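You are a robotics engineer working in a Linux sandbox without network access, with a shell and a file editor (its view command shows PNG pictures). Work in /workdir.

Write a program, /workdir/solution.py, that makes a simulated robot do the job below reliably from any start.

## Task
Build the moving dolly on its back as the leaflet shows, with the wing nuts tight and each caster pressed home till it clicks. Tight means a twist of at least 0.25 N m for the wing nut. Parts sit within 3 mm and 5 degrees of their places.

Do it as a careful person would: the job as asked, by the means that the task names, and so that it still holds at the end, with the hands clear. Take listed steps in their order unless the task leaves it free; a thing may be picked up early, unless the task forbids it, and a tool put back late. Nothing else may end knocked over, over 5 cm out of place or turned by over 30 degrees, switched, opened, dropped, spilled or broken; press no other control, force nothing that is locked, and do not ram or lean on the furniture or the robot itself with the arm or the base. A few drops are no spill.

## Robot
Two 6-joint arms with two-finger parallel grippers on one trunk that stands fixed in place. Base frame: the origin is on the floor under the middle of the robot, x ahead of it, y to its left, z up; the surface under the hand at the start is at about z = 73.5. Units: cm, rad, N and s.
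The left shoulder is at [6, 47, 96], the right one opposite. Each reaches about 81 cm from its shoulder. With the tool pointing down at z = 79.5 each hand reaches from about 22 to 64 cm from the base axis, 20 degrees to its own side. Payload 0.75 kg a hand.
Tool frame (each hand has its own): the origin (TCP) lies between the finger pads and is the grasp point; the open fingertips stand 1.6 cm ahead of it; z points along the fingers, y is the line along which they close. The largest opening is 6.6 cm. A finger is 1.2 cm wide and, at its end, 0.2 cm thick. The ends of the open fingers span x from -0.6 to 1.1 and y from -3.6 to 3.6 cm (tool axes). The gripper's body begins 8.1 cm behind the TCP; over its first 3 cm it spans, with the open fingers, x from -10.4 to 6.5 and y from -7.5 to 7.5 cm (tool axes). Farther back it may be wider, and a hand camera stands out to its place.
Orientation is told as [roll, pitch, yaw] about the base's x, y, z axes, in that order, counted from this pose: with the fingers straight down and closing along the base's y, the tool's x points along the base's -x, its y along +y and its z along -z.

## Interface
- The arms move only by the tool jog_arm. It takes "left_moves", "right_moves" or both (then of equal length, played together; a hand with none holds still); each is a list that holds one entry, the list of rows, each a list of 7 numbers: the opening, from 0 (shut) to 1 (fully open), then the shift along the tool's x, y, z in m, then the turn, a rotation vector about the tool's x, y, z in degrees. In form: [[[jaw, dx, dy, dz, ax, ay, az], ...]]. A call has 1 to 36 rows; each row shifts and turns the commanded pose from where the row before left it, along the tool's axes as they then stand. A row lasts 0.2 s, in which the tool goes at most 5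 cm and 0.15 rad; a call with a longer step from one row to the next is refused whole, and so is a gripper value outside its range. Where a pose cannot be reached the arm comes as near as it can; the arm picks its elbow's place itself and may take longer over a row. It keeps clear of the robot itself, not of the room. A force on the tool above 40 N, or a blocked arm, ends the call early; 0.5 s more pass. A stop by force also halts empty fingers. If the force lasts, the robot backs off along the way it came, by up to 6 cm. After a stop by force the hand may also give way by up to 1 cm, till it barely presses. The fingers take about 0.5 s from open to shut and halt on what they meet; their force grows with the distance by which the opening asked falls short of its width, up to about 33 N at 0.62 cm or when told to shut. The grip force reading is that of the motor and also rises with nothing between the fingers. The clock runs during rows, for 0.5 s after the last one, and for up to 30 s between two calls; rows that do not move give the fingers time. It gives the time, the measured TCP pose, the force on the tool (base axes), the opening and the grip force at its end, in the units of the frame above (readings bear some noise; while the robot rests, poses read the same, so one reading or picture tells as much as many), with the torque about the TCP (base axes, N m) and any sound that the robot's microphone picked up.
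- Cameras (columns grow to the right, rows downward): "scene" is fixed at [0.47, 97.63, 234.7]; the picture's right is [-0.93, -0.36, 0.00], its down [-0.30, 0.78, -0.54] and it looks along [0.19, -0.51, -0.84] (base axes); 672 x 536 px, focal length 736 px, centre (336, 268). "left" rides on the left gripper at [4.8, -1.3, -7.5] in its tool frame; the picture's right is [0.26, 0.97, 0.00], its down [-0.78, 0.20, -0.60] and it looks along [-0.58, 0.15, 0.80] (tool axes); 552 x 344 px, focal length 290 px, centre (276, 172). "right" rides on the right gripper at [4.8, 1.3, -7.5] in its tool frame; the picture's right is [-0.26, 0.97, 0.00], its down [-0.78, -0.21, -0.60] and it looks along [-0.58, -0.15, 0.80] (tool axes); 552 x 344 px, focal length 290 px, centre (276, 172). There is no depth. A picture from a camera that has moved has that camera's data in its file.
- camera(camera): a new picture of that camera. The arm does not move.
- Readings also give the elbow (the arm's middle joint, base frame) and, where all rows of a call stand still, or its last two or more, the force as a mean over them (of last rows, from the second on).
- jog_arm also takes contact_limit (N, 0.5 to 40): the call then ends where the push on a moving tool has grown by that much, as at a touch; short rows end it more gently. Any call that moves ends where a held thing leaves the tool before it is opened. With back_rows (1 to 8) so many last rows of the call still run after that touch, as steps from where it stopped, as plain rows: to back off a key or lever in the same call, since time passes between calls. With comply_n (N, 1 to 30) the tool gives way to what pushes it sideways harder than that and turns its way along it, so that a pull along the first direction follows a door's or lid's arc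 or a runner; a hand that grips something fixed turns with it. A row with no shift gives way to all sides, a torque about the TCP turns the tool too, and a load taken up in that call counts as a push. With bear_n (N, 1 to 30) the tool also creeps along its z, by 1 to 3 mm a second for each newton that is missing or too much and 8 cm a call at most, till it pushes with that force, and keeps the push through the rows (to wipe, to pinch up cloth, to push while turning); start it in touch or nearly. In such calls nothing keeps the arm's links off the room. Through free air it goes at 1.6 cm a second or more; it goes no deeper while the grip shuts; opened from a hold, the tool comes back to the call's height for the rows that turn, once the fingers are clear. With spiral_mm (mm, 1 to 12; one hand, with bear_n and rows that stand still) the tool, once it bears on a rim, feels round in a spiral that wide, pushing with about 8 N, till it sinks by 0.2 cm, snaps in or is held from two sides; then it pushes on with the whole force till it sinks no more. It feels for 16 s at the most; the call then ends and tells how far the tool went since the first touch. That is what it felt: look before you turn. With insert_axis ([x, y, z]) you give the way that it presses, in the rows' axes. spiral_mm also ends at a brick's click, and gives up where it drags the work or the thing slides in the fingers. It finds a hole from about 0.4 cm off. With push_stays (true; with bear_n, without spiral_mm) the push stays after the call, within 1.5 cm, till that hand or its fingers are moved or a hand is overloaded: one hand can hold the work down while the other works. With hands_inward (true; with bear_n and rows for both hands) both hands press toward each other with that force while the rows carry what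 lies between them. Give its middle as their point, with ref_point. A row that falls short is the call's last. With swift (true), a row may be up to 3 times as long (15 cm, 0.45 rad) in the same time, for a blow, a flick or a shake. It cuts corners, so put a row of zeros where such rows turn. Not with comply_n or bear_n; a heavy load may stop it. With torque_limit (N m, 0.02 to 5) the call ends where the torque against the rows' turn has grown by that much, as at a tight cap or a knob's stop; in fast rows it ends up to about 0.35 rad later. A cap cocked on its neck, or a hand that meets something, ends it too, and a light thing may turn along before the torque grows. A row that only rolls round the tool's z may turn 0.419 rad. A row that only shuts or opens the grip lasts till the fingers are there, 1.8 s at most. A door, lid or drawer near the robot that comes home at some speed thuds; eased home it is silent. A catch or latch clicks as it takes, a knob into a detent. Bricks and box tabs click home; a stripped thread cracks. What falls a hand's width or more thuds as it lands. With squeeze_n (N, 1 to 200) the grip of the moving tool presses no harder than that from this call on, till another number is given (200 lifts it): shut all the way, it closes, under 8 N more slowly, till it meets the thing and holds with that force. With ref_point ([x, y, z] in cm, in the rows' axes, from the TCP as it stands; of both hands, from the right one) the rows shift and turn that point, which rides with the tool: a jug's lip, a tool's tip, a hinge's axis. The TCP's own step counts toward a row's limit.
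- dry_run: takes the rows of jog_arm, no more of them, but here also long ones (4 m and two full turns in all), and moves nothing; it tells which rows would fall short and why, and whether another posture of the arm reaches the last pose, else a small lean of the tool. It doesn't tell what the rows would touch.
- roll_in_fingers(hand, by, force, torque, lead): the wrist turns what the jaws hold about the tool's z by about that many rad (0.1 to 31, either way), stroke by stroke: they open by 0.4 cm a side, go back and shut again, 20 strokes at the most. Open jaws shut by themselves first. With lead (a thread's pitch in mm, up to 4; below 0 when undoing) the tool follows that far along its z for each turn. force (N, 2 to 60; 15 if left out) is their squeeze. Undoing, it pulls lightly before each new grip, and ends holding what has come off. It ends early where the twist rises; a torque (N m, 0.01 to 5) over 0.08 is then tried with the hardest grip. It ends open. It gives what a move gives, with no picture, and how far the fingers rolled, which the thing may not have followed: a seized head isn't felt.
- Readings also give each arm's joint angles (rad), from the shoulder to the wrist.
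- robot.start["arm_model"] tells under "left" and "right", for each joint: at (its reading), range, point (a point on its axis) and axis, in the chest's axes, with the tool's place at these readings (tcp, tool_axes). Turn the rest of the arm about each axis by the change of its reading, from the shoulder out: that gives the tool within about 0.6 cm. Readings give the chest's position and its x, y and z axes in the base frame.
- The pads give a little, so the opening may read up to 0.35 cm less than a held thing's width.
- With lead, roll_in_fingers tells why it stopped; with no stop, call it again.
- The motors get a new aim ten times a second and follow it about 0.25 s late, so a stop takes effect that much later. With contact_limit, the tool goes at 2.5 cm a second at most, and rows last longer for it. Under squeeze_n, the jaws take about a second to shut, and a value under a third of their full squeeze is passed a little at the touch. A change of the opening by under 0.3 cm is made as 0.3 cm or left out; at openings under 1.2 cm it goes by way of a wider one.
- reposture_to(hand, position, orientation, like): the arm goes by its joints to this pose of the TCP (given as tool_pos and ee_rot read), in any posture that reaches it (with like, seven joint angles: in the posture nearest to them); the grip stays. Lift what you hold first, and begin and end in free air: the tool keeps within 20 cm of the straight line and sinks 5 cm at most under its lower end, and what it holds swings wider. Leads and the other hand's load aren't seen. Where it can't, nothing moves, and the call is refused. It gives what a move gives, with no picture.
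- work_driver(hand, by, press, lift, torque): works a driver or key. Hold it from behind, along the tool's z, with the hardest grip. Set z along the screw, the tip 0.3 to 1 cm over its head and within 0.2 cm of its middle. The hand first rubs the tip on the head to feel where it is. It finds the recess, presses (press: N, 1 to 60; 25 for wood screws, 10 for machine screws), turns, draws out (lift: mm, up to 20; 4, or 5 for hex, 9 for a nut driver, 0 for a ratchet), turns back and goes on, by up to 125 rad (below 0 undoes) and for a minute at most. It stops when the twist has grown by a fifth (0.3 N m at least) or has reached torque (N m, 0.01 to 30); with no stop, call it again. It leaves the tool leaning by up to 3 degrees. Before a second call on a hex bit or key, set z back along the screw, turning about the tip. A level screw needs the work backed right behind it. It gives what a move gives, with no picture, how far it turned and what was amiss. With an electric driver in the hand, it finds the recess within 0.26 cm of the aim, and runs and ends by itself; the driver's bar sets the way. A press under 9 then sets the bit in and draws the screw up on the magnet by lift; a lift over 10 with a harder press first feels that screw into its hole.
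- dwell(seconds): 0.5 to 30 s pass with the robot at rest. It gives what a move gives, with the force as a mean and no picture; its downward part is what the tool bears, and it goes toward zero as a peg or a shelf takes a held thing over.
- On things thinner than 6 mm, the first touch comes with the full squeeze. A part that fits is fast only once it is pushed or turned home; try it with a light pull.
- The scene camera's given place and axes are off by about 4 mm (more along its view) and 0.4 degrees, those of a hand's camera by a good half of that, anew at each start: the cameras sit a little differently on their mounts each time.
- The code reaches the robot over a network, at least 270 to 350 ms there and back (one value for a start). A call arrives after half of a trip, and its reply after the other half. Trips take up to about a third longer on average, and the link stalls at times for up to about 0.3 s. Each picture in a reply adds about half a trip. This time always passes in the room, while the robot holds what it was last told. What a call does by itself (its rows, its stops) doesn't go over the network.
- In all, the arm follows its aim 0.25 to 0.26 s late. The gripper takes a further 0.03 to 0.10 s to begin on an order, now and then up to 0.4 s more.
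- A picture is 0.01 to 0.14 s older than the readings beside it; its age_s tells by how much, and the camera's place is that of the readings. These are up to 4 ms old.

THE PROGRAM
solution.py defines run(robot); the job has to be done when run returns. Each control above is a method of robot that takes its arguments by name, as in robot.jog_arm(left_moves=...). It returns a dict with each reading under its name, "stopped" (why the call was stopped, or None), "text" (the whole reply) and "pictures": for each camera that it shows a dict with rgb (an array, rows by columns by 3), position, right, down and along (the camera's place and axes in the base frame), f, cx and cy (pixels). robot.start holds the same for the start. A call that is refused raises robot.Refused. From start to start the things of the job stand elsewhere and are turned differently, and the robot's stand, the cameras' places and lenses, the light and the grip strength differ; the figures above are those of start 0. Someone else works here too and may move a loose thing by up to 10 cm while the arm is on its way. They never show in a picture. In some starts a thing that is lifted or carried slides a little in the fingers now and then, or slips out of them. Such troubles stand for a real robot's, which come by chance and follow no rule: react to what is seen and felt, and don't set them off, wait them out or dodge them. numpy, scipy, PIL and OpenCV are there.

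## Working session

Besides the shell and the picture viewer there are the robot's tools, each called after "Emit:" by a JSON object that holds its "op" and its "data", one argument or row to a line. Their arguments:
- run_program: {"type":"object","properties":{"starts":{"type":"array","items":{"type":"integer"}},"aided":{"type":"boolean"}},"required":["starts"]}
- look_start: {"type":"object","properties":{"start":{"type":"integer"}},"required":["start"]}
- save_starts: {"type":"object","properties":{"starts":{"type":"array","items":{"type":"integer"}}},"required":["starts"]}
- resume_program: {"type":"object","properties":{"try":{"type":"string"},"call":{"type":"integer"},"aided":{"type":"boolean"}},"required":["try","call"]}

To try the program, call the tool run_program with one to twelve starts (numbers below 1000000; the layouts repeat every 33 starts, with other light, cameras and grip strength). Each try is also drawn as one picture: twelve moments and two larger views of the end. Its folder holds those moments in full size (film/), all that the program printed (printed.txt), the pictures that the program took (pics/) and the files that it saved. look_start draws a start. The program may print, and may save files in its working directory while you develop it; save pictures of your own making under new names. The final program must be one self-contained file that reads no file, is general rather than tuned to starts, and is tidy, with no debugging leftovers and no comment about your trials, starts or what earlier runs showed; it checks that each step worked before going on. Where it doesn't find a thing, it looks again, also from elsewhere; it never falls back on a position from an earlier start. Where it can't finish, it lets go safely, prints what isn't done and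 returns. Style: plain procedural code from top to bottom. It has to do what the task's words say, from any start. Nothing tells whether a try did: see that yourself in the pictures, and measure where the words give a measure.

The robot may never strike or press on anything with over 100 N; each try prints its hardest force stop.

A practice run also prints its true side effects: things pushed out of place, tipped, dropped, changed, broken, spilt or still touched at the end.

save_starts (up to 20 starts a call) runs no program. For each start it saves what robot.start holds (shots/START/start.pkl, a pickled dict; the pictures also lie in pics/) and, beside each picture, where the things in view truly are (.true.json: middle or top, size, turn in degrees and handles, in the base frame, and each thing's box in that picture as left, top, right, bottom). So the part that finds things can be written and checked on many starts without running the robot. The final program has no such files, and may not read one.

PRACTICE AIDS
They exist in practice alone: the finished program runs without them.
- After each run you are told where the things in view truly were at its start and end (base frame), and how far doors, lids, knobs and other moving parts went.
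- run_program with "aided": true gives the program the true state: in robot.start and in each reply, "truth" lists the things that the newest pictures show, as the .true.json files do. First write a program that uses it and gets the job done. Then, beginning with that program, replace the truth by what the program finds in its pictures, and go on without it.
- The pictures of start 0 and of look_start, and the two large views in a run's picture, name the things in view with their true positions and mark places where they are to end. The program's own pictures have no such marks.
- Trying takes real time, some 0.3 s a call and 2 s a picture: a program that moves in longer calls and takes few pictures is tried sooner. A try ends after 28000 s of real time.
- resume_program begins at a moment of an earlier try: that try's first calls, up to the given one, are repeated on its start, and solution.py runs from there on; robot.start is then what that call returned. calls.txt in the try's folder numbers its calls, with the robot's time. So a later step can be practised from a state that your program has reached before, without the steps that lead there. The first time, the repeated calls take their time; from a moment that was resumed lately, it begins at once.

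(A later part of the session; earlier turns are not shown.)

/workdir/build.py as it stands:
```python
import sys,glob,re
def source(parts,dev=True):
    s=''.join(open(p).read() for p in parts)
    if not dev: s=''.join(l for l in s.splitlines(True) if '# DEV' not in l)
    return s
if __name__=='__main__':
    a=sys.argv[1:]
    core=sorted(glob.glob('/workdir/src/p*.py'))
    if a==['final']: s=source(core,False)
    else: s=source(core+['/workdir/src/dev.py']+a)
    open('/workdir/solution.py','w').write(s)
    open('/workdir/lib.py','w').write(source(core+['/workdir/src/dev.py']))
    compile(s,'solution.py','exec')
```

```bash
cd /workdir && cat res.py; echo ------; cat src/dev.py; echo ------; grep -h "# DEV" src/p*.py | cut -c1-170; diff -r src old/src_036 && echo same
```

```text
"""res.py RUN_startS:tag ... -> sets RESUME in x9.py, builds, prints the calls to resume from"""
import sys,re,os
R={}
for a in sys.argv[1:]:
    run,tag,stop=(a+':').split(':')[:3]
    lines=open(f'runs/{run}/trace.txt').read().split('\n')
    n=[int(l.split()[-1]) for l in lines if l.startswith('STATE '+tag+' call')][-1]
    calls=[l.split() for l in open(f'runs/{run}/calls.txt') if l[0].isdigit()]
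    base=[l for l in lines if l.startswith('BASE')]
    if base:
        t0=float(base[0].split()[1]); k=min(range(len(calls)),key=lambda i:abs(float(calls[i][1])-t0)); n+=int(calls[k][0])
    t=[float(c[1]) for c in calls if int(c[0])==n][0]
    R[t]=(run,tag,stop); print(run,tag,'call',n,'time',t)
s=open('src/x9.py').read()
open('src/x9.py','w').write(re.sub(r'RESUME = .*',f'RESUME = {R}',s,count=1))
os.system('python3 build.py src/x9.py')
------


import pickle, os, time
LOG = dict(lines=[], views=[], n=0)
np.set_printoptions(precision=2, suppress=True, linewidth=200)


def trace(*words):
    LOG['lines'].append(' '.join(str(w) for w in words))
    if LOG.get('echo'):
        print(LOG['lines'][-1])


def trace_reply(hand, reply, q, felt):
    arm = STATE[hand]
    off = tool_of(hand)[:3, 3] - tool_at(hand, q)[:3, 3]
    extra = [l.split('; the commanded')[0][:110] for l in reply['text'].split('\n') if not l.startswith(('time', 'stops so far', 'left_', 'right_', 'chest', 'left joints', 'right joints'))]
    LOG.setdefault('raw', []).append(dict(hand=hand, expected=q, q=arm['q'], F=arm['force'], M=arm['torque'], way=arm['way'], felt=felt, held=(held_by(hand) or {}).get('kind'), t=reply['time'], stopped=reply['stopped']))
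    f = lambda v, n=2: '[' + ' '.join('%.*f' % (n, x) for x in v) + ']'
    trace('  ', hand[0] + '%.0f' % reply['time'], f(tool_of(hand)[:3, 3]), 'off' + f(off), 'w%.2f/%.0f' % (arm['width'], arm['grasp']), 'F' + f(arm['force'], 0), 'Mz%.2f' % arm['torque'][2], f(felt[1:3], 1), ' | '.join(extra))


def trace_view(tag, view, *things):
    LOG['n'] += 1
    im = cv2.resize(view['rgb'], None, fx=1.5, fy=1.5, interpolation=cv2.INTER_CUBIC)
    d = STATE.pop('drawn', None)
    if d:
        for p, g in zip(d['pixels'], d['good']):
            cv2.circle(im, tuple(np.round(((p + .5) * 1.5 - .5) * 16).astype(int)), 14, (0, 255, 0) if g else (255, 0, 255), -1, cv2.LINE_AA, 4)
    words = ' '.join('%s %.2f/%.0f' % (t['kind'], t.get('match', 0), t.get('seen', 0)) for t in things)
    cv2.putText(im, '%d %s' % (LOG['n'], tag), (4, 18), 0, 0.6, (255, 255, 0), 2)
    trace('view', LOG['n'], tag, words)
    if not LOG.get('nosave'):
        cv2.imwrite('f%03d.jpg' % LOG['n'], im[..., ::-1], [cv2.IMWRITE_JPEG_QUALITY, 88])
        LOG['views'].append(dict(n=LOG['n'], tag=tag, view={k: v for k, v in view.items() if k not in ('rgb', 'image')},
                                 png=cv2.imencode('.png', view['rgb'])[1], things=[dict(t) for t in STATE['things']], used=[dict(t) for t in things]))


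def trace_look(tag, view):
    STATE.pop('drawn', None)
    trace_view(tag, view)


def trace_save():
    trace('TIME cpu %.0f jog %.0f camera %.0f' % (time.process_time(), LOG.get('jog_arm', 0), LOG.get('camera', 0)))
    open('trace.txt', 'w').write('\n'.join(LOG['lines']) + '\n')
    pickle.dump(dict(views=LOG['views'], states=LOG.get('states'), raw=LOG.get('raw')), open('trace.pkl', 'wb'))


def trace_state(tag):
    LOG.setdefault('states', {})[tag] = pickle.dumps({k: v for k, v in STATE.items() if k not in ('robot', 'drawn')})
    trace('STATE', tag, 'call', LOG.get('calls'))
    if tag == LOG.get('stop'):
        raise StopIteration


class Counted:
    def __init__(self, robot):
        self.robot = robot

    def __getattr__(self, name):
        item = getattr(self.robot, name)
        if name in ('start', 'Refused'):
            return item

        def call(**kw):
            t0 = time.time()
            reply = item(**kw)
            LOG[name] = LOG.get(name, 0) + time.time() - t0
            LOG['calls'] = LOG.get('calls', 0) + 1
            return reply
        return call


def resume(robot, run, tag):
    STATE.update(pickle.loads(pickle.load(open('/workdir/runs/%s/trace.pkl' % run, 'rb'))['states'][tag]), robot=Counted(robot))
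    take_reading(robot.start)
    STATE.setdefault('deck at first', STATE['deck']['T'])
    trace('BASE', robot.start['time'])
    for hand in SIDE:
        STATE[hand].update(way=felt_way(hand), order=order_for(hand, STATE[hand]['q'], felt_way(hand)))


KIND_OF = {'dolly deck': 'deck', 'dolly spine': 'spine', 'dolly rail': 'rail', 'wing nut': 'nut', 'bumper ring': 'ring', 'stem caster': 'caster', 'caster stand': 'stand'}


def truth_things(truth):
    out = []
    for t in truth:
        kind = KIND_OF[t['name']]
        yaw = np.radians(t['yaw'])
        T = flat_at(*t['centre'][:2], yaw) @ shift(z={'spine': 0.8, 'ring': 0.7}.get(kind, 0))
        if kind == 'caster':
            T = shift(*t['centre']) @ rz(yaw) @ rx(np.radians(t['tilt'])) @ shift(-1.05, 0, -1.7)
        if not any(o['kind'] == kind and apart(o['T'], T) < 1 for o in out):
            out.append(new_thing(kind, T))
    return out
------
    STATE['drawn'] = dict(pixels=found['pixels'], good=good)  # DEV
        expected = rest_for(hand, arm['order'])  # DEV
    trace_reply(hand, reply, expected, felt)  # DEV
    trace('nudged', off)  # DEV
    trace('travel', hand, tool_at(hand, best[1])[:, 2, 3].max().round(1), round(best[0], 2), len(best[1]))  # DEV
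    trace('mount', hand, [round(f['match'], 2) for f in fingers])  # DEV
        trace_view('sight', view, seen)  # DEV
            trace('errors', STATE[hand]['errors'].round(3))  # DEV
                trace('tumbled')  # DEV
                trace('propped')  # DEV
            trace('found' if good else 'rejected', kind, best['T'][:3, 3], 'score %.2f match %.2f seen %.0f doubt %.2f lean %.0f' % (score, best['match'], best['seen'], b
            trace('refit', thing['kind'], trial['T'][:3, 3], 'by %.2f share %.2f match %.2f seen %.0f doubt %.2f' % (apart(trial['T'], thing['T']), share, trial['match'],
                trace('FORGET', thing['kind'], thing['T'][:3, 3])  # DEV
    trace_look('take_in', view)  # DEV
    trace('leaflet', best['T'][:3, 3], 'match %.2f seen %.0f' % (best['match'], best['seen']))  # DEV
                cost=costs.min(),  # DEV
    trace_view('refit', view, trial)  # DEV
    trace('moved', six_of(inv(thing['T']) @ trial['T']))  # DEV
        trial['drawn'] = STATE.get('drawn')  # DEV
    STATE['drawn'] = best['drawn']  # DEV
    trace_view('grip', view, best)  # DEV
    trace('slid', len(trials), six_of(TO_PINCH @ inv(view['tool']) @ best['T'] @ inv(thing['grip']) @ shift(*PINCH)).round(2).tolist())  # DEV
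    trace_view('assembly', view, *trials)  # DEV
    trace('deck moved', six_of(inv(STATE['deck']['T']) @ trials[0]['T']).round(3).tolist())  # DEV
        trace('LOST', thing['kind'])  # DEV
        trace('pull', round(tool_of(hand)[2, 3] - low, 2), felt_way(hand)[1:3])  # DEV
    trace('PLAN', thing['kind'], thing['T'][:3, 3], hand, 'cost %.1f width %.1f roll %.2f lean %.0f own %.0f' % (move['cost'], move['width'], move['roll'], np.degrees(PI 
        trace('REPLAN')  # DEV
    trace('tips', hand, costs.min(), np.degrees(PI - lean_of(TIP_LEANS[k])))  # DEV
    trace('free', kind, costs.min(), push_costs.min(), ways[costs.argmin()], ways[push_costs.argmin()])  # DEV
    trace('seat cost', costs.min().round(1))  # DEV
        trace('lower', off_seat(thing, seat).round(3).tolist(), round(pressing(hand), 1))  # DEV
    trace('down', off_seat(thing, seat).round(3).tolist(), round(astray(thing, seat), 2))  # DEV
    for t in trials:  # DEV
        trace('inspect', off_seat(t, seat).round(3).tolist(), '%.2f/%.0f astray %.2f' % (t['match'], t['seen'], astray(t, seat)))  # DEV
    trace_view('inspect', view, trials[-1])  # DEV
        trace('lower', off_seat(nut, seat).round(3).tolist(), round(pressing(hand), 1))  # DEV
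    trace('started', off_seat(nut, seat).round(3).tolist(), round(pressing(hand), 1))  # DEV
    trace_view('nut', view, best)  # DEV
    trace('nut', six_of(inv(nut['T']) @ best['T']).round(3).tolist(), 'height %.2f' % off_seat(best, seat)[2])  # DEV
        trace('stroke', count, 'height %.2f' % height, tight)  # DEV
            trace('RETRY')  # DEV
    trace('CAUGHT', off_seat(thing, turned))  # DEV
    trace_state('%s%d in' % (kind, len(assembly())))  # DEV
        if mishaps:  # DEV
            trace('MISHAPS', mishaps)  # DEV
            trace('SEAT out of reach')  # DEV
            trace('STUCK', kind, things[0]['T'][:3, 3])  # DEV
    STATE['robot'] = Counted(robot)  # DEV
    trace_state('surveyed')  # DEV
            if any(t['kind'] == kind and apart(t['seat'], seat) < 1 for t in assembly()[1:]):  # DEV
                continue  # DEV
            trace_state('done%d' % (len(assembly()) - 1))  # DEV
        import traceback; trace(traceback.format_exc())  # DEV
same
```

```bash
cd /workdir && cat src/x9.py; echo -----; tail -30 src/p9_job.py; for f in src/x?.py; do echo == $f; wc -l $f; done; tail -25 runs/034_start102/solution.py; df -h /workdir | tail -1
```

```text
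RESUME = {}
whole_run = run


def run(robot):
    try:
        if robot.start['time'] > 1:
            name, tag, LOG['stop'] = RESUME[min(RESUME, key=lambda t: abs(t - robot.start['time']))]
            resume(robot, name, tag)
            built = build()
            clear_away()
            if built:
                look_over()
            report()
        else:
            whole_run(robot)
    except StopIteration:
        pass
    finally:
        trace_save()
-----
    for hand in SIDE:
        stand_back(hand, apply(STATE['deck']['T'], (-STUD_X * SIDE[hand], 0, 5)), 33)
        if not refit_assembly(look(hand), 0.6, 25):
            STATE['doubts'].append('the %s end does not look as it should' % hand)


def report():
    seated = [t['kind'] for t in STATE['things'] if t['seat'] is not None]
    undone = ['%d of the %d %s not mounted' % (COUNT[k] - seated.count(k), COUNT[k], NAMES[k])
              for k in STEPS if seated.count(k) < COUNT[k]]
    print('Not done: ' + '; '.join(undone + STATE['doubts']) if undone or STATE['doubts'] else 'The dolly is built.')


def carry_out(stage):
    """Runs a stage of the job; where it breaks off, that goes into the report."""
    try:
        return stage()
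    except (STATE['robot'].Refused, ValueError, IndexError, cv2.error) as trouble:
        STATE['doubts'].append('%s broke off (%s)' % (stage.__name__, trouble))
        import traceback; trace(traceback.format_exc())  # DEV
        return False


def run(robot):
    wake(robot)
    built = carry_out(get_ready) and carry_out(build)
    carry_out(clear_away)
    if built:
        carry_out(look_over)
    report()
== src/x1.py
55 src/x1.py
== src/x2.py
96 src/x2.py
== src/x3.py
54 src/x3.py
== src/x4.py
48 src/x4.py
== src/x5.py
22 src/x5.py
== src/x6.py
38 src/x6.py
== src/x7.py
46 src/x7.py
== src/x8.py
7 src/x8.py
== src/x9.py
22 src/x9.py
        if not any(o['kind'] == kind and apart(o['T'], T) < 1 for o in out):
            out.append(new_thing(kind, T))
    return out


RESUME = {}
whole_run = run


def run(robot):
    try:
        if robot.start['time'] > 1:
            name, tag, LOG['stop'] = RESUME[min(RESUME, key=lambda t: abs(t - robot.start['time']))]
            resume(robot, name, tag)
            built = build()
            clear_away()
            if built:
                look_over()
            report()
        else:
            whole_run(robot)
    except StopIteration:
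        pass
    finally:
        trace_save()
/dev/vda        252G   13G   69G  16% /
```

```bash
cd /workdir && python3 res.py && diff <(grep -v '# DEV' solution.py | head -2356) old/final_036.py && echo "same code plus logging"
```

```text
same code plus logging
```

Emit:
{"op": "run_program", "data": {
  "starts": [336,338,341,344,351,352,354,355,357,358,360,362]
}}

```text
start 336: the program ran to its end; ended at 1796 s after 869 calls; force stops 0; side effects: none; picture: runs/037_start336/film.png
truly, at the start (base frame, cm): dolly deck middle [42.9, 10.5, 76.1], turned -81.0 degrees; dolly spine middle [22.5, 11.0, 74.3], turned -93.0 degrees; dolly rail middle [40.1, 39.0, 75.7], turned -87.0 degrees; dolly rail middle [50.3, 53.3, 75.7], turned -68.0 degrees; bumper ring middle [27.6, -23.0, 74.2], turned -109.0 degrees; bumper ring middle [37.0, -21.5, 74.2], turned -96.0 degrees; bumper ring middle [59.8, -22.8, 74.2], turned 178.0 degrees; bumper ring middle [45.2, -16.1, 74.2], turned 0.0 degrees; wing nut middle [23.1, -11.9, 74.7], turned -30.0 degrees; stem caster middle [28.5, -37.1, 75.2], turned 70.0 degrees; wing nut middle [34.9, -14.0, 74.7], turned 155.0 degrees; stem caster middle [57.0, -41.6, 75.1], turned 83.0 degrees; wing nut middle [67.2, -33.2, 74.7], turned -105.0 degrees; stem caster middle [42.7, -43.1, 75.1], turned -17.0 degrees; wing nut middle [55.3, -16.1, 74.7], turned -59.0 degrees; stem caster middle [51.0, -30.6, 78.6], turned 90.0 degrees
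truly, at the end (base frame, cm): dolly deck middle [41.3, 9.5, 76.1], turned -86.0 degrees; dolly spine middle [41.3, 9.4, 76.1], turned -86.0 degrees; dolly rail middle [40.2, 26.0, 77.5], turned -86.0 degrees; dolly rail middle [42.4, -7.1, 77.5], turned -86.0 degrees; bumper ring middle [50.4, 26.7, 78.8], turned -54.0 degrees; bumper ring middle [32.0, -7.9, 78.8], turned -103.0 degrees; bumper ring middle [29.9, 25.3, 78.8], turned -7.0 degrees; bumper ring middle [52.6, -6.3, 78.8], turned -117.0 degrees; wing nut middle [44.3, 26.3, 79.3], turned 16.0 degrees; stem caster middle [30.7, 24.6, 81.4], turned -40.0 degrees; wing nut middle [46.6, -6.8, 79.3], turned -59.0 degrees; stem caster middle [49.7, 27.4, 81.4], turned 139.0 degrees; wing nut middle [35.9, 25.7, 79.3], turned 14.0 degrees; stem caster middle [31.3, -8.5, 81.4], turned -145.0 degrees; wing nut middle [38.2, -7.4, 79.3], turned -84.0 degrees; stem caster middle [52.0, -7.2, 81.4], turned -129.0 degrees
The dolly is built.

start 338: the program ran to its end; ended at 1949 s after 868 calls; force stops 0; side effects: none; picture: runs/037_start338/film.png
truly, at the start (base frame, cm): dolly deck middle [42.0, -2.0, 76.1], turned -90.0 degrees; dolly spine middle [23.9, -1.3, 74.3], turned -95.0 degrees; dolly rail middle [37.7, 24.0, 75.7], turned -83.0 degrees; dolly rail middle [40.6, 36.2, 75.7], turned 88.0 degrees; bumper ring middle [24.7, -33.9, 74.2], turned -86.0 degrees; bumper ring middle [33.8, -34.4, 74.2], turned -130.0 degrees; bumper ring middle [43.3, -31.7, 74.2], turned 90.0 degrees; bumper ring middle [66.3, -36.0, 74.2], turned 161.0 degrees; wing nut middle [28.8, -24.6, 74.7], turned 149.0 degrees; stem caster middle [27.7, -51.7, 75.1], turned -76.0 degrees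; wing nut middle [65.6, -19.0, 74.7], turned -26.0 degrees; stem caster middle [39.6, -51.1, 75.1], turned 70.0 degrees; wing nut middle [58.4, -27.2, 74.7], turned -60.0 degrees; stem caster middle [55.7, -52.8, 75.1], turned 11.0 degrees; wing nut middle [42.9, -24.7, 74.7], turned 127.0 degrees; stem caster middle [55.3, -36.4, 75.2], turned 45.0 degrees
truly, at the end (base frame, cm): dolly deck middle [42.2, -2.1, 76.1], turned -90.0 degrees; dolly spine middle [42.2, -2.1, 76.1], turned 90.0 degrees; dolly rail middle [42.3, 14.4, 77.5], turned 90.0 degrees; dolly rail middle [42.0, -18.8, 77.5], turned 90.0 degrees; bumper ring middle [52.6, 14.3, 78.8], turned -19.0 degrees; bumper ring middle [31.7, -18.7, 78.8], turned -135.0 degrees; bumper ring middle [52.3, -18.9, 78.8], turned -123.0 degrees; bumper ring middle [32.0, 14.4, 78.8], turned 175.0 degrees; wing nut middle [46.4, 14.5, 79.3], turned -8.0 degrees; stem caster middle [52.3, 15.4, 81.4], turned 106.0 degrees; wing nut middle [38.0, 14.5, 79.3], turned -146.0 degrees; stem caster middle [51.3, -18.8, 81.4], turned 180.0 degrees; wing nut middle [46.3, -18.7, 79.3], turned -96.0 degrees; stem caster middle [30.8, -19.0, 81.4], turned -164.0 degrees; wing nut middle [37.9, -18.7, 79.3], turned 81.0 degrees; stem caster middle [31.1, 13.9, 81.4], turned -150.0 degrees
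The dolly is built.

start 341: the program ran to its end; ended at 2080 s after 994 calls; force stops 0; side effects: none; picture: runs/037_start341/film.png
truly, at the start (base frame, cm): dolly deck middle [43.8, 3.4, 76.1], turned -86.0 degrees; dolly spine middle [21.6, 11.6, 74.3], turned -91.0 degrees; dolly rail middle [43.1, 28.6, 75.7], turned -84.0 degrees; dolly rail middle [53.3, 45.4, 75.7], turned -145.0 degrees; bumper ring middle [54.2, -28.4, 74.2], turned -8.0 degrees; bumper ring middle [23.8, -28.6, 74.2], turned 6.0 degrees; bumper ring middle [64.3, -26.1, 74.2], turned -111.0 degrees; bumper ring middle [67.0, -46.4, 74.2], turned 8.0 degrees; wing nut middle [55.1, -21.4, 74.7], turned -164.0 degrees; stem caster middle [38.3, -30.5, 75.2], turned 11.0 degrees; wing nut middle [47.5, -30.9, 74.7], turned 11.0 degrees; stem caster middle [38.1, -48.0, 75.1], turned 56.0 degrees; wing nut middle [45.3, -21.8, 74.7], turned -92.0 degrees; stem caster middle [37.3, -21.1, 75.1], turned -91.0 degrees; wing nut middle [23.0, -21.1, 74.7], turned 30.0 degrees; stem caster middle [69.2, -35.8, 75.1], turned -31.0 degrees
truly, at the end (base frame, cm): dolly deck middle [43.9, 3.4, 76.1], turned -86.0 degrees; dolly spine middle [43.8, 3.5, 76.1], turned 94.0 degrees; dolly rail middle [42.9, 20.0, 77.5], turned 93.0 degrees; dolly rail middle [45.0, -13.2, 77.5], turned -86.0 degrees; bumper ring middle [55.2, -12.5, 78.8], turned 107.0 degrees; bumper ring middle [34.7, -13.7, 78.8], turned 19.0 degrees; bumper ring middle [32.7, 19.3, 78.8], turned 54.0 degrees; bumper ring middle [53.1, 20.6, 78.8], turned 27.0 degrees; wing nut middle [40.8, -13.4, 79.3], turned -66.0 degrees; stem caster middle [52.5, 21.2, 81.4], turned 137.0 degrees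; wing nut middle [47.0, 20.3, 79.3], turned 17.0 degrees; stem caster middle [33.9, -14.4, 81.4], turned -146.0 degrees; wing nut middle [49.1, -12.9, 79.3], turned 91.0 degrees; stem caster middle [33.4, 18.7, 81.4], turned -40.0 degrees; wing nut middle [38.7, 19.7, 79.3], turned 6.0 degrees; stem caster middle [54.3, -12.4, 81.4], turned 171.0 degrees
The dolly is built.

start 344: the program ran to its end; ended at 2011 s after 921 calls; force stops 1, the hardest at 43 N; side effects: none; picture: runs/037_start344/film.png
truly, at the start (base frame, cm): dolly deck middle [41.6, 10.6, 76.1], turned -91.0 degrees; dolly spine middle [23.4, 10.8, 74.3], turned -87.0 degrees; dolly rail middle [43.5, 34.9, 75.7], turned -94.0 degrees; dolly rail middle [46.1, 54.8, 75.7], turned -48.0 degrees; bumper ring middle [24.4, -23.8, 74.2], turned -95.0 degrees; bumper ring middle [44.5, -15.6, 74.2], turned -94.0 degrees; bumper ring middle [42.0, -23.3, 74.2], turned -90.0 degrees; bumper ring middle [69.1, -23.3, 74.2], turned 34.0 degrees; wing nut middle [29.9, -17.1, 74.7], turned -91.0 degrees; stem caster middle [52.1, -44.8, 75.1], turned 95.0 degrees; wing nut middle [37.1, -15.0, 74.7], turned -78.0 degrees; stem caster middle [35.7, -38.7, 75.2], turned 77.0 degrees; wing nut middle [60.5, -32.0, 74.7], turned 95.0 degrees; stem caster middle [45.0, -32.1, 78.6], turned 90.0 degrees; wing nut middle [52.7, -16.9, 74.7], turned 28.0 degrees; stem caster middle [41.8, -40.9, 75.2], turned 100.0 degrees
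truly, at the end (base frame, cm): dolly deck middle [41.6, 10.6, 76.1], turned -91.0 degrees; dolly spine middle [41.6, 10.7, 76.1], turned 89.0 degrees; dolly rail middle [41.9, 27.2, 77.5], turned 89.0 degrees; dolly rail middle [41.3, -6.0, 77.5], turned 90.0 degrees; bumper ring middle [52.1, 27.2, 78.8], turned -166.0 degrees; bumper ring middle [51.6, -6.0, 78.8], turned 138.0 degrees; bumper ring middle [31.0, -5.9, 78.8], turned 166.0 degrees; bumper ring middle [31.7, 27.2, 78.8], turned -51.0 degrees; wing nut middle [46.1, 27.1, 79.3], turned -159.0 degrees; stem caster middle [30.3, -6.6, 81.4], turned -135.0 degrees; wing nut middle [45.5, -6.1, 79.3], turned 2.0 degrees; stem caster middle [32.5, 26.8, 81.4], turned -31.0 degrees; wing nut middle [37.1, -5.9, 79.3], turned 112.0 degrees; stem caster middle [51.6, -7.1, 81.4], turned -90.0 degrees; wing nut middle [37.7, 27.3, 79.3], turned -158.0 degrees; stem caster middle [53.2, 26.9, 81.4], turned -14.0 degrees
The dolly is built.

start 351: the program ran to its end; ended at 2043 s after 938 calls; force stops 0; side effects: none; picture: runs/037_start351/film.png
truly, at the start (base frame, cm): dolly deck middle [43.5, 6.2, 76.1], turned -84.0 degrees; dolly spine middle [21.7, -3.6, 74.3], turned -89.0 degrees; dolly rail middle [44.4, 50.5, 75.7], turned -112.0 degrees; dolly rail middle [34.3, 35.8, 75.7], turned 94.0 degrees; bumper ring middle [24.4, -28.1, 74.2], turned -69.0 degrees; bumper ring middle [37.8, -29.7, 74.2], turned -93.0 degrees; bumper ring middle [48.0, -26.1, 74.2], turned 121.0 degrees; bumper ring middle [57.5, -25.6, 74.2], turned 175.0 degrees; wing nut middle [33.8, -22.2, 74.7], turned -145.0 degrees; stem caster middle [44.0, -47.7, 75.2], turned 168.0 degrees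; wing nut middle [67.2, -42.7, 74.7], turned 5.0 degrees; stem caster middle [58.6, -37.8, 75.1], turned 152.0 degrees; wing nut middle [65.0, -28.3, 74.7], turned 124.0 degrees; stem caster middle [24.7, -38.0, 75.1], turned 157.0 degrees; wing nut middle [39.8, -47.8, 74.7], turned -101.0 degrees; stem caster middle [29.5, -49.5, 75.1], turned -64.0 degrees
truly, at the end (base frame, cm): dolly deck middle [43.5, 6.2, 76.1], turned -84.0 degrees; dolly spine middle [43.5, 6.1, 76.1], turned -84.0 degrees; dolly rail middle [45.1, -10.4, 77.5], turned 95.0 degrees; dolly rail middle [41.8, 22.7, 77.5], turned -85.0 degrees; bumper ring middle [31.4, 21.7, 78.8], turned -104.0 degrees; bumper ring middle [51.9, 23.6, 78.8], turned -100.0 degrees; bumper ring middle [55.4, -9.4, 78.8], turned 17.0 degrees; bumper ring middle [34.7, -11.3, 78.8], turned 58.0 degrees; wing nut middle [49.3, -9.9, 79.3], turned -68.0 degrees; stem caster middle [54.9, -10.3, 81.4], turned -115.0 degrees; wing nut middle [46.0, 23.1, 79.3], turned 15.0 degrees; stem caster middle [32.3, 21.1, 81.4], turned -38.0 degrees; wing nut middle [37.7, 22.3, 79.3], turned -11.0 degrees; stem caster middle [51.3, 24.2, 81.4], turned 140.0 degrees; wing nut middle [40.9, -10.8, 79.3], turned 13.0 degrees; stem caster middle [35.4, -10.5, 81.4], turned 52.0 degrees
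The dolly is built.

start 352: the program ran to its end; ended at 2031 s after 944 calls; force stops 0; side effects: none; picture: runs/037_start352/film.png
truly, at the start (base frame, cm): dolly deck middle [49.6, 1.1, 76.1], turned -90.0 degrees; dolly spine middle [27.3, -0.7, 74.3], turned -89.0 degrees; dolly rail middle [48.6, 25.8, 75.7], turned -83.0 degrees; dolly rail middle [57.6, 42.2, 75.7], turned -62.0 degrees; bumper ring middle [41.8, -33.7, 74.2], turned -67.0 degrees; bumper ring middle [31.8, -29.8, 74.2], turned 22.0 degrees; bumper ring middle [51.6, -35.0, 74.2], turned -90.0 degrees; bumper ring middle [59.8, -34.7, 74.2], turned 62.0 degrees; wing nut middle [39.9, -25.1, 74.7], turned -56.0 degrees; stem caster middle [36.4, -42.0, 78.6], turned 90.0 degrees; wing nut middle [45.3, -24.1, 74.7], turned -94.0 degrees; stem caster middle [38.1, -54.2, 75.1], turned -145.0 degrees; wing nut middle [52.6, -28.2, 74.7], turned -99.0 degrees; stem caster middle [73.2, -49.1, 75.1], turned 119.0 degrees; wing nut middle [62.3, -26.8, 74.7], turned -142.0 degrees; stem caster middle [55.5, -54.0, 75.1], turned -152.0 degrees
truly, at the end (base frame, cm): dolly deck middle [49.7, 1.2, 76.1], turned -90.0 degrees; dolly spine middle [49.8, 1.2, 76.1], turned -90.0 degrees; dolly rail middle [49.7, 17.8, 77.5], turned -90.0 degrees; dolly rail middle [49.8, -15.5, 77.5], turned 90.0 degrees; bumper ring middle [60.1, 17.9, 78.8], turned 158.0 degrees; bumper ring middle [39.3, 17.8, 78.8], turned -96.0 degrees; bumper ring middle [60.0, -15.5, 78.8], turned 16.0 degrees; bumper ring middle [39.5, -15.5, 78.8], turned 171.0 degrees; wing nut middle [53.9, 17.8, 79.3], turned -169.0 degrees; stem caster middle [59.8, -16.4, 81.4], turned -105.0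 degrees; wing nut middle [45.5, -15.4, 79.3], turned -121.0 degrees; stem caster middle [38.6, -16.0, 81.4], turned -150.0 degrees; wing nut middle [53.9, -15.4, 79.3], turned -95.0 degrees; stem caster middle [38.7, 18.4, 81.4], turned 136.0 degrees; wing nut middle [45.5, 17.8, 79.3], turned 9.0 degrees; stem caster middle [59.5, 18.7, 81.4], turned 121.0 degrees
The dolly is built.

start 354: the program ran to its end; ended at 2045 s after 923 calls; force stops 0; side effects: none; picture: runs/037_start354/film.png
truly, at the start (base frame, cm): dolly deck middle [37.9, -0.8, 76.1], turned -84.0 degrees; dolly rail middle [32.1, 26.4, 75.7], turned 90.0 degrees; dolly rail middle [37.6, 39.9, 75.7], turned -63.0 degrees; bumper ring middle [27.5, -33.8, 74.2], turned -85.0 degrees; bumper ring middle [64.3, -37.7, 74.2], turned 151.0 degrees; bumper ring middle [35.6, -33.4, 74.2], turned -84.0 degrees; bumper ring middle [50.4, -34.2, 74.2], turned -90.0 degrees; stem caster middle [47.8, -52.2, 75.1], turned -170.0 degrees; wing nut middle [38.4, -24.7, 74.7], turned 10.0 degrees; stem caster middle [26.7, -52.9, 75.1], turned 72.0 degrees; wing nut middle [54.4, -27.1, 74.7], turned 8.0 degrees; stem caster middle [42.6, -37.4, 75.2], turned -121.0 degrees; wing nut middle [46.0, -24.6, 74.7], turned -89.0 degrees; stem caster middle [69.7, -27.5, 75.1], turned 79.0 degrees; caster stand middle [37.5, -43.0, 75.2], turned -90.0 degrees; leaflet middle [67.7, 1.7, 86.8], turned -85.0 degrees
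truly, at the end (base frame, cm): dolly deck middle [40.2, 0.4, 76.1], turned -86.0 degrees; dolly spine middle [40.2, 0.3, 76.1], turned -86.0 degrees; dolly rail middle [41.3, -16.2, 77.5], turned -87.0 degrees; dolly rail middle [39.2, 16.9, 77.5], turned 94.0 degrees; bumper ring middle [28.9, 16.2, 78.8], turned 58.0 degrees; bumper ring middle [49.6, 17.5, 78.8], turned 131.0 degrees; bumper ring middle [30.9, -16.8, 78.8], turned -68.0 degrees; bumper ring middle [51.6, -15.5, 78.8], turned 14.0 degrees; wing nut middle [34.9, 16.7, 79.3], turned 36.0 degrees; stem caster middle [48.7, 18.2, 81.4], turned 137.0 degrees; wing nut middle [43.3, 17.2, 79.3], turned 170.0 degrees; stem caster middle [30.2, -17.3, 81.4], turned -146.0 degrees; wing nut middle [45.4, -15.9, 79.3], turned 111.0 degrees; stem caster middle [50.6, -15.4, 81.4], turned 168.0 degrees; wing nut middle [37.0, -16.4, 79.3], turned 69.0 degrees; stem caster middle [28.1, 15.7, 81.4], turned -146.0 degrees
The dolly is built.

start 355: the program ran to its end; ended at 2771 s after 1207 calls; force stops 1, the hardest at 50 N; side effects: none; picture: runs/037_start355/film.png
truly, at the start (base frame, cm): dolly deck middle [40.8, 4.9, 76.1], turned -88.0 degrees; dolly spine middle [22.0, -2.1, 74.3], turned -90.0 degrees; dolly rail middle [38.9, 29.3, 75.7], turned -87.0 degrees; dolly rail middle [34.6, 46.0, 75.7], turned 59.0 degrees; bumper ring middle [23.8, -28.9, 74.2], turned -120.0 degrees; bumper ring middle [53.0, -20.5, 74.2], turned 89.0 degrees; bumper ring middle [42.5, -49.4, 74.2], turned -75.0 degrees; bumper ring middle [53.9, -28.4, 74.2], turned -89.0 degrees; wing nut middle [63.7, -23.9, 74.7], turned 105.0 degrees; stem caster middle [31.4, -37.0,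 78.6], turned 90.0 degrees; wing nut middle [71.7, -34.8, 74.7], turned -71.0 degrees; stem caster middle [25.6, -42.4, 75.1], turned -35.0 degrees; wing nut middle [32.6, -20.2, 74.7], turned 179.0 degrees; stem caster middle [31.0, -49.2, 75.1], turned 85.0 degrees; wing nut middle [63.2, -37.0, 74.7], turned 104.0 degrees; stem caster middle [42.2, -34.0, 77.5], turned -118.0 degrees
truly, at the end (base frame, cm): dolly deck middle [40.7, 4.9, 76.1], turned -88.0 degrees; dolly spine middle [40.7, 4.9, 76.1], turned -88.0 degrees; dolly rail middle [41.3, -11.7, 77.5], turned 92.0 degrees; dolly rail middle [40.3, 21.4, 77.5], turned -88.0 degrees; bumper ring middle [30.1, 21.0, 78.8], turned -50.0 degrees; bumper ring middle [31.0, -12.0, 78.8], turned -175.0 degrees; bumper ring middle [50.5, 21.6, 78.8], turned 69.0 degrees; bumper ring middle [51.7, -11.4, 78.8], turned 25.0 degrees; wing nut middle [44.4, 21.6, 79.3], turned -167.0 degrees; stem caster middle [51.1, -12.2, 81.4], turned -119.0 degrees; wing nut middle [36.0, 21.3, 79.3], turned 16.0 degrees; stem caster middle [50.0, 22.5, 81.4], turned 124.0 degrees; wing nut middle [45.4, -11.6, 79.3], turned -103.0 degrees; stem caster middle [29.0, 21.0, 81.4], turned -178.0 degrees; wing nut middle [37.0, -11.9, 79.3], turned 84.0 degrees; stem caster middle [31.5, -12.8, 81.4], turned -59.0 degrees
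The dolly is built.

start 357: the program ran to its end; ended at 1803 s after 840 calls; force stops 0; side effects: none; picture: runs/037_start357/film.png
truly, at the start (base frame, cm): dolly deck middle [43.2, 0.0, 76.1], turned -88.0 degrees; dolly spine middle [22.8, -4.2, 74.3], turned -89.0 degrees; dolly rail middle [38.1, 29.7, 75.7], turned -82.0 degrees; dolly rail middle [47.9, 43.4, 75.7], turned 87.0 degrees; bumper ring middle [58.0, -52.2, 74.2], turned -119.0 degrees; bumper ring middle [39.7, -32.8, 74.2], turned -88.0 degrees; bumper ring middle [46.8, -34.2, 74.2], turned -90.0 degrees; bumper ring middle [61.3, -25.7, 74.2], turned -179.0 degrees; wing nut middle [30.2, -24.4, 74.7], turned 160.0 degrees; stem caster middle [29.9, -33.3, 75.1], turned 85.0 degrees; wing nut middle [45.5, -26.5, 74.7], turned 8.0 degrees; stem caster middle [24.9, -50.6, 75.1], turned 88.0 degrees; wing nut middle [52.8, -24.2, 74.7], turned -64.0 degrees; stem caster middle [34.9, -53.1, 75.1], turned -29.0 degrees; wing nut middle [71.1, -41.9, 74.7], turned -111.0 degrees; stem caster middle [52.7, -41.8, 78.6], turned 90.0 degrees
truly, at the end (base frame, cm): dolly deck middle [43.1, 0.0, 76.1], turned -88.0 degrees; dolly spine middle [43.1, 0.1, 76.1], turned 92.0 degrees; dolly rail middle [42.6, 16.6, 77.5], turned 92.0 degrees; dolly rail middle [43.6, -16.6, 77.5], turned 92.0 degrees; bumper ring middle [53.8, -16.2, 78.8], turned 172.0 degrees; bumper ring middle [52.9, 16.9, 78.8], turned -148.0 degrees; bumper ring middle [33.3, -16.9, 78.8], turned 129.0 degrees; bumper ring middle [32.2, 16.4, 78.8], turned 154.0 degrees; wing nut middle [46.8, 16.7, 79.3], turned -167.0 degrees; stem caster middle [53.8, 17.0, 81.4], turned 2.0 degrees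; wing nut middle [39.4, -16.7, 79.3], turned 92.0 degrees; stem caster middle [31.3, 16.5, 81.4], turned 169.0 degrees; wing nut middle [47.8, -16.5, 79.3], turned -90.0 degrees; stem caster middle [32.4, -17.5, 81.4], turned -147.0 degrees; wing nut middle [38.4, 16.5, 79.3], turned -171.0 degrees; stem caster middle [53.2, -17.0, 81.4], turned -133.0 degrees
The dolly is built.

start 358: the program ran to its end; ended at 1917 s after 908 calls; force stops 0; side effects: none; picture: runs/037_start358/film.png
truly, at the start (base frame, cm): dolly deck middle [43.9, 15.4, 76.1], turned -96.0 degrees; dolly spine middle [25.9, 18.5, 74.3], turned -90.0 degrees; dolly rail middle [42.1, 40.1, 75.7], turned -92.0 degrees; dolly rail middle [53.1, 58.9, 75.7], turned -52.0 degrees; bumper ring middle [24.3, -10.1, 74.2], turned -57.0 degrees; bumper ring middle [37.8, -19.9, 74.2], turned -93.0 degrees; bumper ring middle [45.6, -20.1, 74.2], turned -87.0 degrees; bumper ring middle [54.5, -17.9, 74.2], turned -93.0 degrees; wing nut middle [63.5, -22.9, 74.7], turned 44.0 degrees; stem caster middle [31.4, -27.0, 78.6], turned 90.0 degrees; wing nut middle [46.9, -37.0, 74.7], turned -21.0 degrees; stem caster middle [55.9, -39.5, 75.1], turned -96.0 degrees; wing nut middle [34.8, -37.5, 74.7], turned 165.0 degrees; stem caster middle [42.4, -11.5, 75.1], turned -53.0 degrees; wing nut middle [70.2, -22.3, 74.7], turned -153.0 degrees; stem caster middle [64.8, -13.4, 75.1], turned 56.0 degrees
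truly, at the end (base frame, cm): dolly deck middle [42.1, 14.9, 76.1], turned -101.0 degrees; dolly spine middle [42.1, 14.8, 76.1], turned -101.0 degrees; dolly rail middle [45.2, 31.1, 77.5], turned -101.0 degrees; dolly rail middle [39.0, -1.4, 77.5], turned 79.0 degrees; bumper ring middle [55.4, 29.2, 78.8], turned -60.0 degrees; bumper ring middle [49.1, -3.2, 78.8], turned 37.0 degrees; bumper ring middle [28.8, 0.5, 78.8], turned -147.0 degrees; bumper ring middle [35.1, 32.9, 78.8], turned 79.0 degrees; wing nut middle [49.2, 30.4, 79.3], turned 23.0 degrees; stem caster middle [49.2, -4.3, 81.4], turned -87.0 degrees; wing nut middle [43.2, -2.2, 79.3], turned 96.0 degrees; stem caster middle [54.5, 29.9, 81.4], turned 139.0 degrees; wing nut middle [34.9, -0.7, 79.3], turned -76.0 degrees; stem caster middle [27.9, 0.2, 81.4], turned -160.0 degrees; wing nut middle [41.0, 32.0, 79.3], turned -167.0 degrees; stem caster middle [34.1, 33.5, 81.4], turned 154.0 degrees
The dolly is built.

start 360: the program ran to its end; ended at 1937 s after 917 calls; force stops 1, the hardest at 45 N; side effects: none; picture: runs/037_start360/film.png
truly, at the start (base frame, cm): dolly deck middle [42.4, 0.5, 76.1], turned -94.0 degrees; dolly spine middle [22.1, 4.9, 74.3], turned -93.0 degrees; dolly rail middle [41.2, 25.3, 75.7], turned -95.0 degrees; dolly rail middle [41.0, 43.4, 75.7], turned -116.0 degrees; bumper ring middle [27.2, -34.7, 74.2], turned -87.0 degrees; bumper ring middle [35.8, -25.6, 74.2], turned 1.0 degrees; bumper ring middle [64.9, -36.0, 74.2], turned -71.0 degrees; bumper ring middle [57.0, -33.9, 74.2], turned -87.0 degrees; wing nut middle [23.4, -19.7, 74.7], turned -73.0 degrees; stem caster middle [25.8, -45.3, 75.2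], turned -1.0 degrees; wing nut middle [50.3, -33.9, 74.7], turned 4.0 degrees; stem caster middle [63.4, -45.8, 75.1], turned -176.0 degrees; wing nut middle [60.8, -54.3, 74.7], turned 135.0 degrees; stem caster middle [42.7, -51.4, 75.1], turned 60.0 degrees; wing nut middle [36.3, -34.1, 74.7], turned -86.0 degrees; stem caster middle [46.1, -26.2, 75.1], turned 64.0 degrees
truly, at the end (base frame, cm): dolly deck middle [42.2, 0.5, 76.1], turned -94.0 degrees; dolly spine middle [42.3, 0.5, 76.1], turned -94.0 degrees; dolly rail middle [41.0, -16.0, 77.5], turned 86.0 degrees; dolly rail middle [43.4, 17.1, 77.5], turned -94.0 degrees; bumper ring middle [53.7, 16.4, 78.8], turned 83.0 degrees; bumper ring middle [30.7, -15.3, 78.8], turned -11.0 degrees; bumper ring middle [33.1, 17.8, 78.8], turned -8.0 degrees; bumper ring middle [51.3, -16.7, 78.8], turned -54.0 degrees; wing nut middle [39.2, 17.4, 79.3], turned -161.0 degrees; stem caster middle [50.3, -17.0, 81.4], turned -170.0 degrees; wing nut middle [45.2, -16.4, 79.3], turned 96.0 degrees; stem caster middle [53.0, 17.2, 81.4], turned 131.0 degrees; wing nut middle [36.8, -15.8, 79.3], turned -57.0 degrees; stem caster middle [29.8, -15.7, 81.4], turned -153.0 degrees; wing nut middle [47.6, 16.8, 79.3], turned -173.0 degrees; stem caster middle [32.2, 18.1, 81.4], turned 163.0 degrees
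The dolly is built.

start 362: the program ran to its end; ended at 1979 s after 889 calls; force stops 0; side effects: none; picture: runs/037_start362/film.png
truly, at the start (base frame, cm): dolly deck middle [48.9, 8.1, 76.1], turned -90.0 degrees; dolly spine middle [29.6, 11.8, 74.3], turned -100.0 degrees; dolly rail middle [57.0, 35.4, 75.7], turned 91.0 degrees; dolly rail middle [48.7, 54.7, 75.7], turned 128.0 degrees; bumper ring middle [59.1, -41.8, 74.2], turned 3.0 degrees; bumper ring middle [35.9, -25.1, 74.2], turned -94.0 degrees; bumper ring middle [45.8, -23.1, 74.2], turned -145.0 degrees; bumper ring middle [67.9, -23.3, 74.2], turned 76.0 degrees; wing nut middle [30.9, -38.7, 74.7], turned 122.0 degrees; stem caster middle [43.4, -44.7, 75.1], turned -75.0 degrees; wing nut middle [57.1, -18.0, 74.7], turned -8.0 degrees; stem caster middle [45.1, -32.1, 78.6], turned 89.0 degrees; wing nut middle [30.0, -17.3, 74.7], turned 66.0 degrees; stem caster middle [51.7, -35.8, 78.6], turned 110.0 degrees; wing nut middle [60.8, -25.2, 74.7], turned 81.0 degrees; stem caster middle [65.4, -34.5, 75.2], turned 131.0 degrees
truly, at the end (base frame, cm): dolly deck middle [46.6, 7.4, 76.1], turned -96.0 degrees; dolly spine middle [46.6, 7.3, 76.1], turned 84.0 degrees; dolly rail middle [48.3, 23.8, 77.5], turned 85.0 degrees; dolly rail middle [45.0, -9.1, 77.5], turned -96.0 degrees; bumper ring middle [34.7, -7.9, 78.8], turned 81.0 degrees; bumper ring middle [58.5, 22.9, 78.8], turned 17.0 degrees; bumper ring middle [55.2, -10.2, 78.8], turned -48.0 degrees; bumper ring middle [38.1, 24.7, 78.8], turned -164.0 degrees; wing nut middle [44.1, 24.3, 79.3], turned -161.0 degrees; stem caster middle [57.9, 23.7, 81.4], turned 130.0 degrees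; wing nut middle [40.9, -8.7, 79.3], turned -90.0 degrees; stem caster middle [55.1, -11.2, 81.4], turned -98.0 degrees; wing nut middle [49.2, -9.5, 79.3], turned 100.0 degrees; stem caster middle [35.1, -7.1, 81.4], turned 69.0 degrees; wing nut middle [52.4, 23.5, 79.3], turned -156.0 degrees; stem caster middle [38.9, 24.2, 81.4], turned -33.0 degrees
The dolly is built.
```

```bash
cd /workdir && cp old/final_036.py solution.py && md5sum solution.py && for s in 336 338 341 344 351 352 354 355 357 358 360 362; do echo "=== $s"; t=runs/037_start$s/trace.txt; echo "heard: $(grep -o 'heard:.*' $t | sed 's/[0-9.]\+//g' | cut -c1-70 | sort | uniq -c | tr '\n' ';')"; echo "LOST: $(grep '^LOST' $t | tr '\n' ';')  left-the-tool: $(grep -c 'left the tool' $t) RETRY: $(grep -c '^RETRY' $t)"; grep -E "force on the tool passed|blocked" $t | cut -c1-200; awk '/Mz/{for(i=1;i<=NF;i++) if($i ~ /^Mz/){v=substr($i,3)+0; if(v<0)v=-v; if(v>m)m=v}} /^stroke/{if($NF=="True") printf "tight at %.2f (%s %s); ", m, $3,$4; m=0} END{print ""}' $t; done
```

```text
6e73aacb959c7a535b797620d6c7941a  solution.py
=== 336
heard:       4 heard: snap;
LOST:   left-the-tool: 0 RETRY: 1
tight at 0.46 (height 0.02); tight at 0.50 (height 0.00); tight at 0.49 (height 0.01); tight at 0.46 (height 0.02); 
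=== 338
heard:       4 heard: snap;
LOST: LOST nut;  left-the-tool: 0 RETRY: 2
tight at 0.47 (height 0.01); tight at 0.53 (height 0.01); tight at 0.47 (height 0.02); tight at 0.47 (height 0.01); 
=== 341
heard:       4 heard: snap;
LOST: LOST nut;LOST ring;LOST caster;  left-the-tool: 2 RETRY: 0
tight at 0.55 (height 0.02); tight at 0.49 (height 0.02); tight at 0.46 (height 0.02); tight at 0.50 (height 0.01); 
=== 344
heard:       4 heard: snap;
LOST: LOST nut;  left-the-tool: 1 RETRY: 0
   r727 [59.70 -33.44 75.10] off[0.02 -0.02 0.08] w1.43/33 F[9 2 6] Mz0.14 [1.3 1.7] stopped in row 1 (right hand): the force on the tool passed its limit at 43 N (the readings are from after the
tight at 0.50 (height -0.03); tight at 0.47 (height 0.03); tight at 0.48 (height 0.01); tight at 0.46 (height 0.01); 
=== 351
heard:       4 heard: snap;
LOST:   left-the-tool: 0 RETRY: 0
tight at 0.52 (height 0.01); tight at 0.50 (height 0.01); tight at 0.50 (height 0.02); tight at 0.49 (height 0.02); 
=== 352
heard:       4 heard: snap;
LOST:   left-the-tool: 0 RETRY: 3
tight at 0.47 (height 0.01); tight at 0.47 (height 0.03); tight at 0.46 (height 0.02); tight at 0.47 (height 0.01); 
=== 354
heard:       4 heard: snap;
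LOST:   left-the-tool: 0 RETRY: 0
tight at 0.47 (height 0.03); tight at 0.50 (height -0.05); tight at 0.51 (height 0.01); tight at 0.46 (height 0.01); 
=== 355
heard:       4 heard: snap;
LOST: LOST ring;  left-the-tool: 0 RETRY: 5
   l1606 [33.27 -0.07 79.10] off[0.09 -0.33 1.72] w3.08/1 F[-1 1 6] Mz-0.05 [1.3 1.3] stopped in row 5 (left hand): the force on the tool passed its limit at 50 N (the readings are from after the 
tight at 0.48 (height 0.01); tight at 0.48 (height 0.01); tight at 0.46 (height 0.01); tight at 0.47 (height 0.01); 
=== 357
heard:       4 heard: snap;
LOST:   left-the-tool: 0 RETRY: 2
tight at 0.50 (height 0.01); tight at 0.53 (height 0.02); tight at 0.46 (height 0.02); tight at 0.47 (height 0.01); 
=== 358
heard:       4 heard: snap;
LOST: LOST rail;LOST rail;LOST caster;  left-the-tool: 3 RETRY: 0
tight at 0.46 (height 0.03); tight at 0.46 (height 0.03); tight at 0.49 (height 0.02); tight at 0.47 (height 0.01); 
=== 360
heard:       4 heard: snap;
LOST: LOST nut;LOST ring;LOST caster;  left-the-tool: 3 RETRY: 2
   r1106 [21.74 -26.42 75.34] off[0.08 -0.11 0.32] w5.54/0 F[-1 -3 6] Mz-0.13 [1.3 0.6] stopped in row 1 (right hand): the force on the tool passed its limit at 45 N (the readings are from after the
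tight at 0.47 (height 0.02); tight at 0.46 (height 0.02); tight at 0.48 (height 0.02); tight at 0.48 (height 0.01); 
=== 362
heard:       4 heard: snap;
LOST:   left-the-tool: 0 RETRY: 0
tight at 0.49 (height 0.01); tight at 0.51 (height 0.02); tight at 0.51 (height 0.02); tight at 0.50 (height 0.01); 
```

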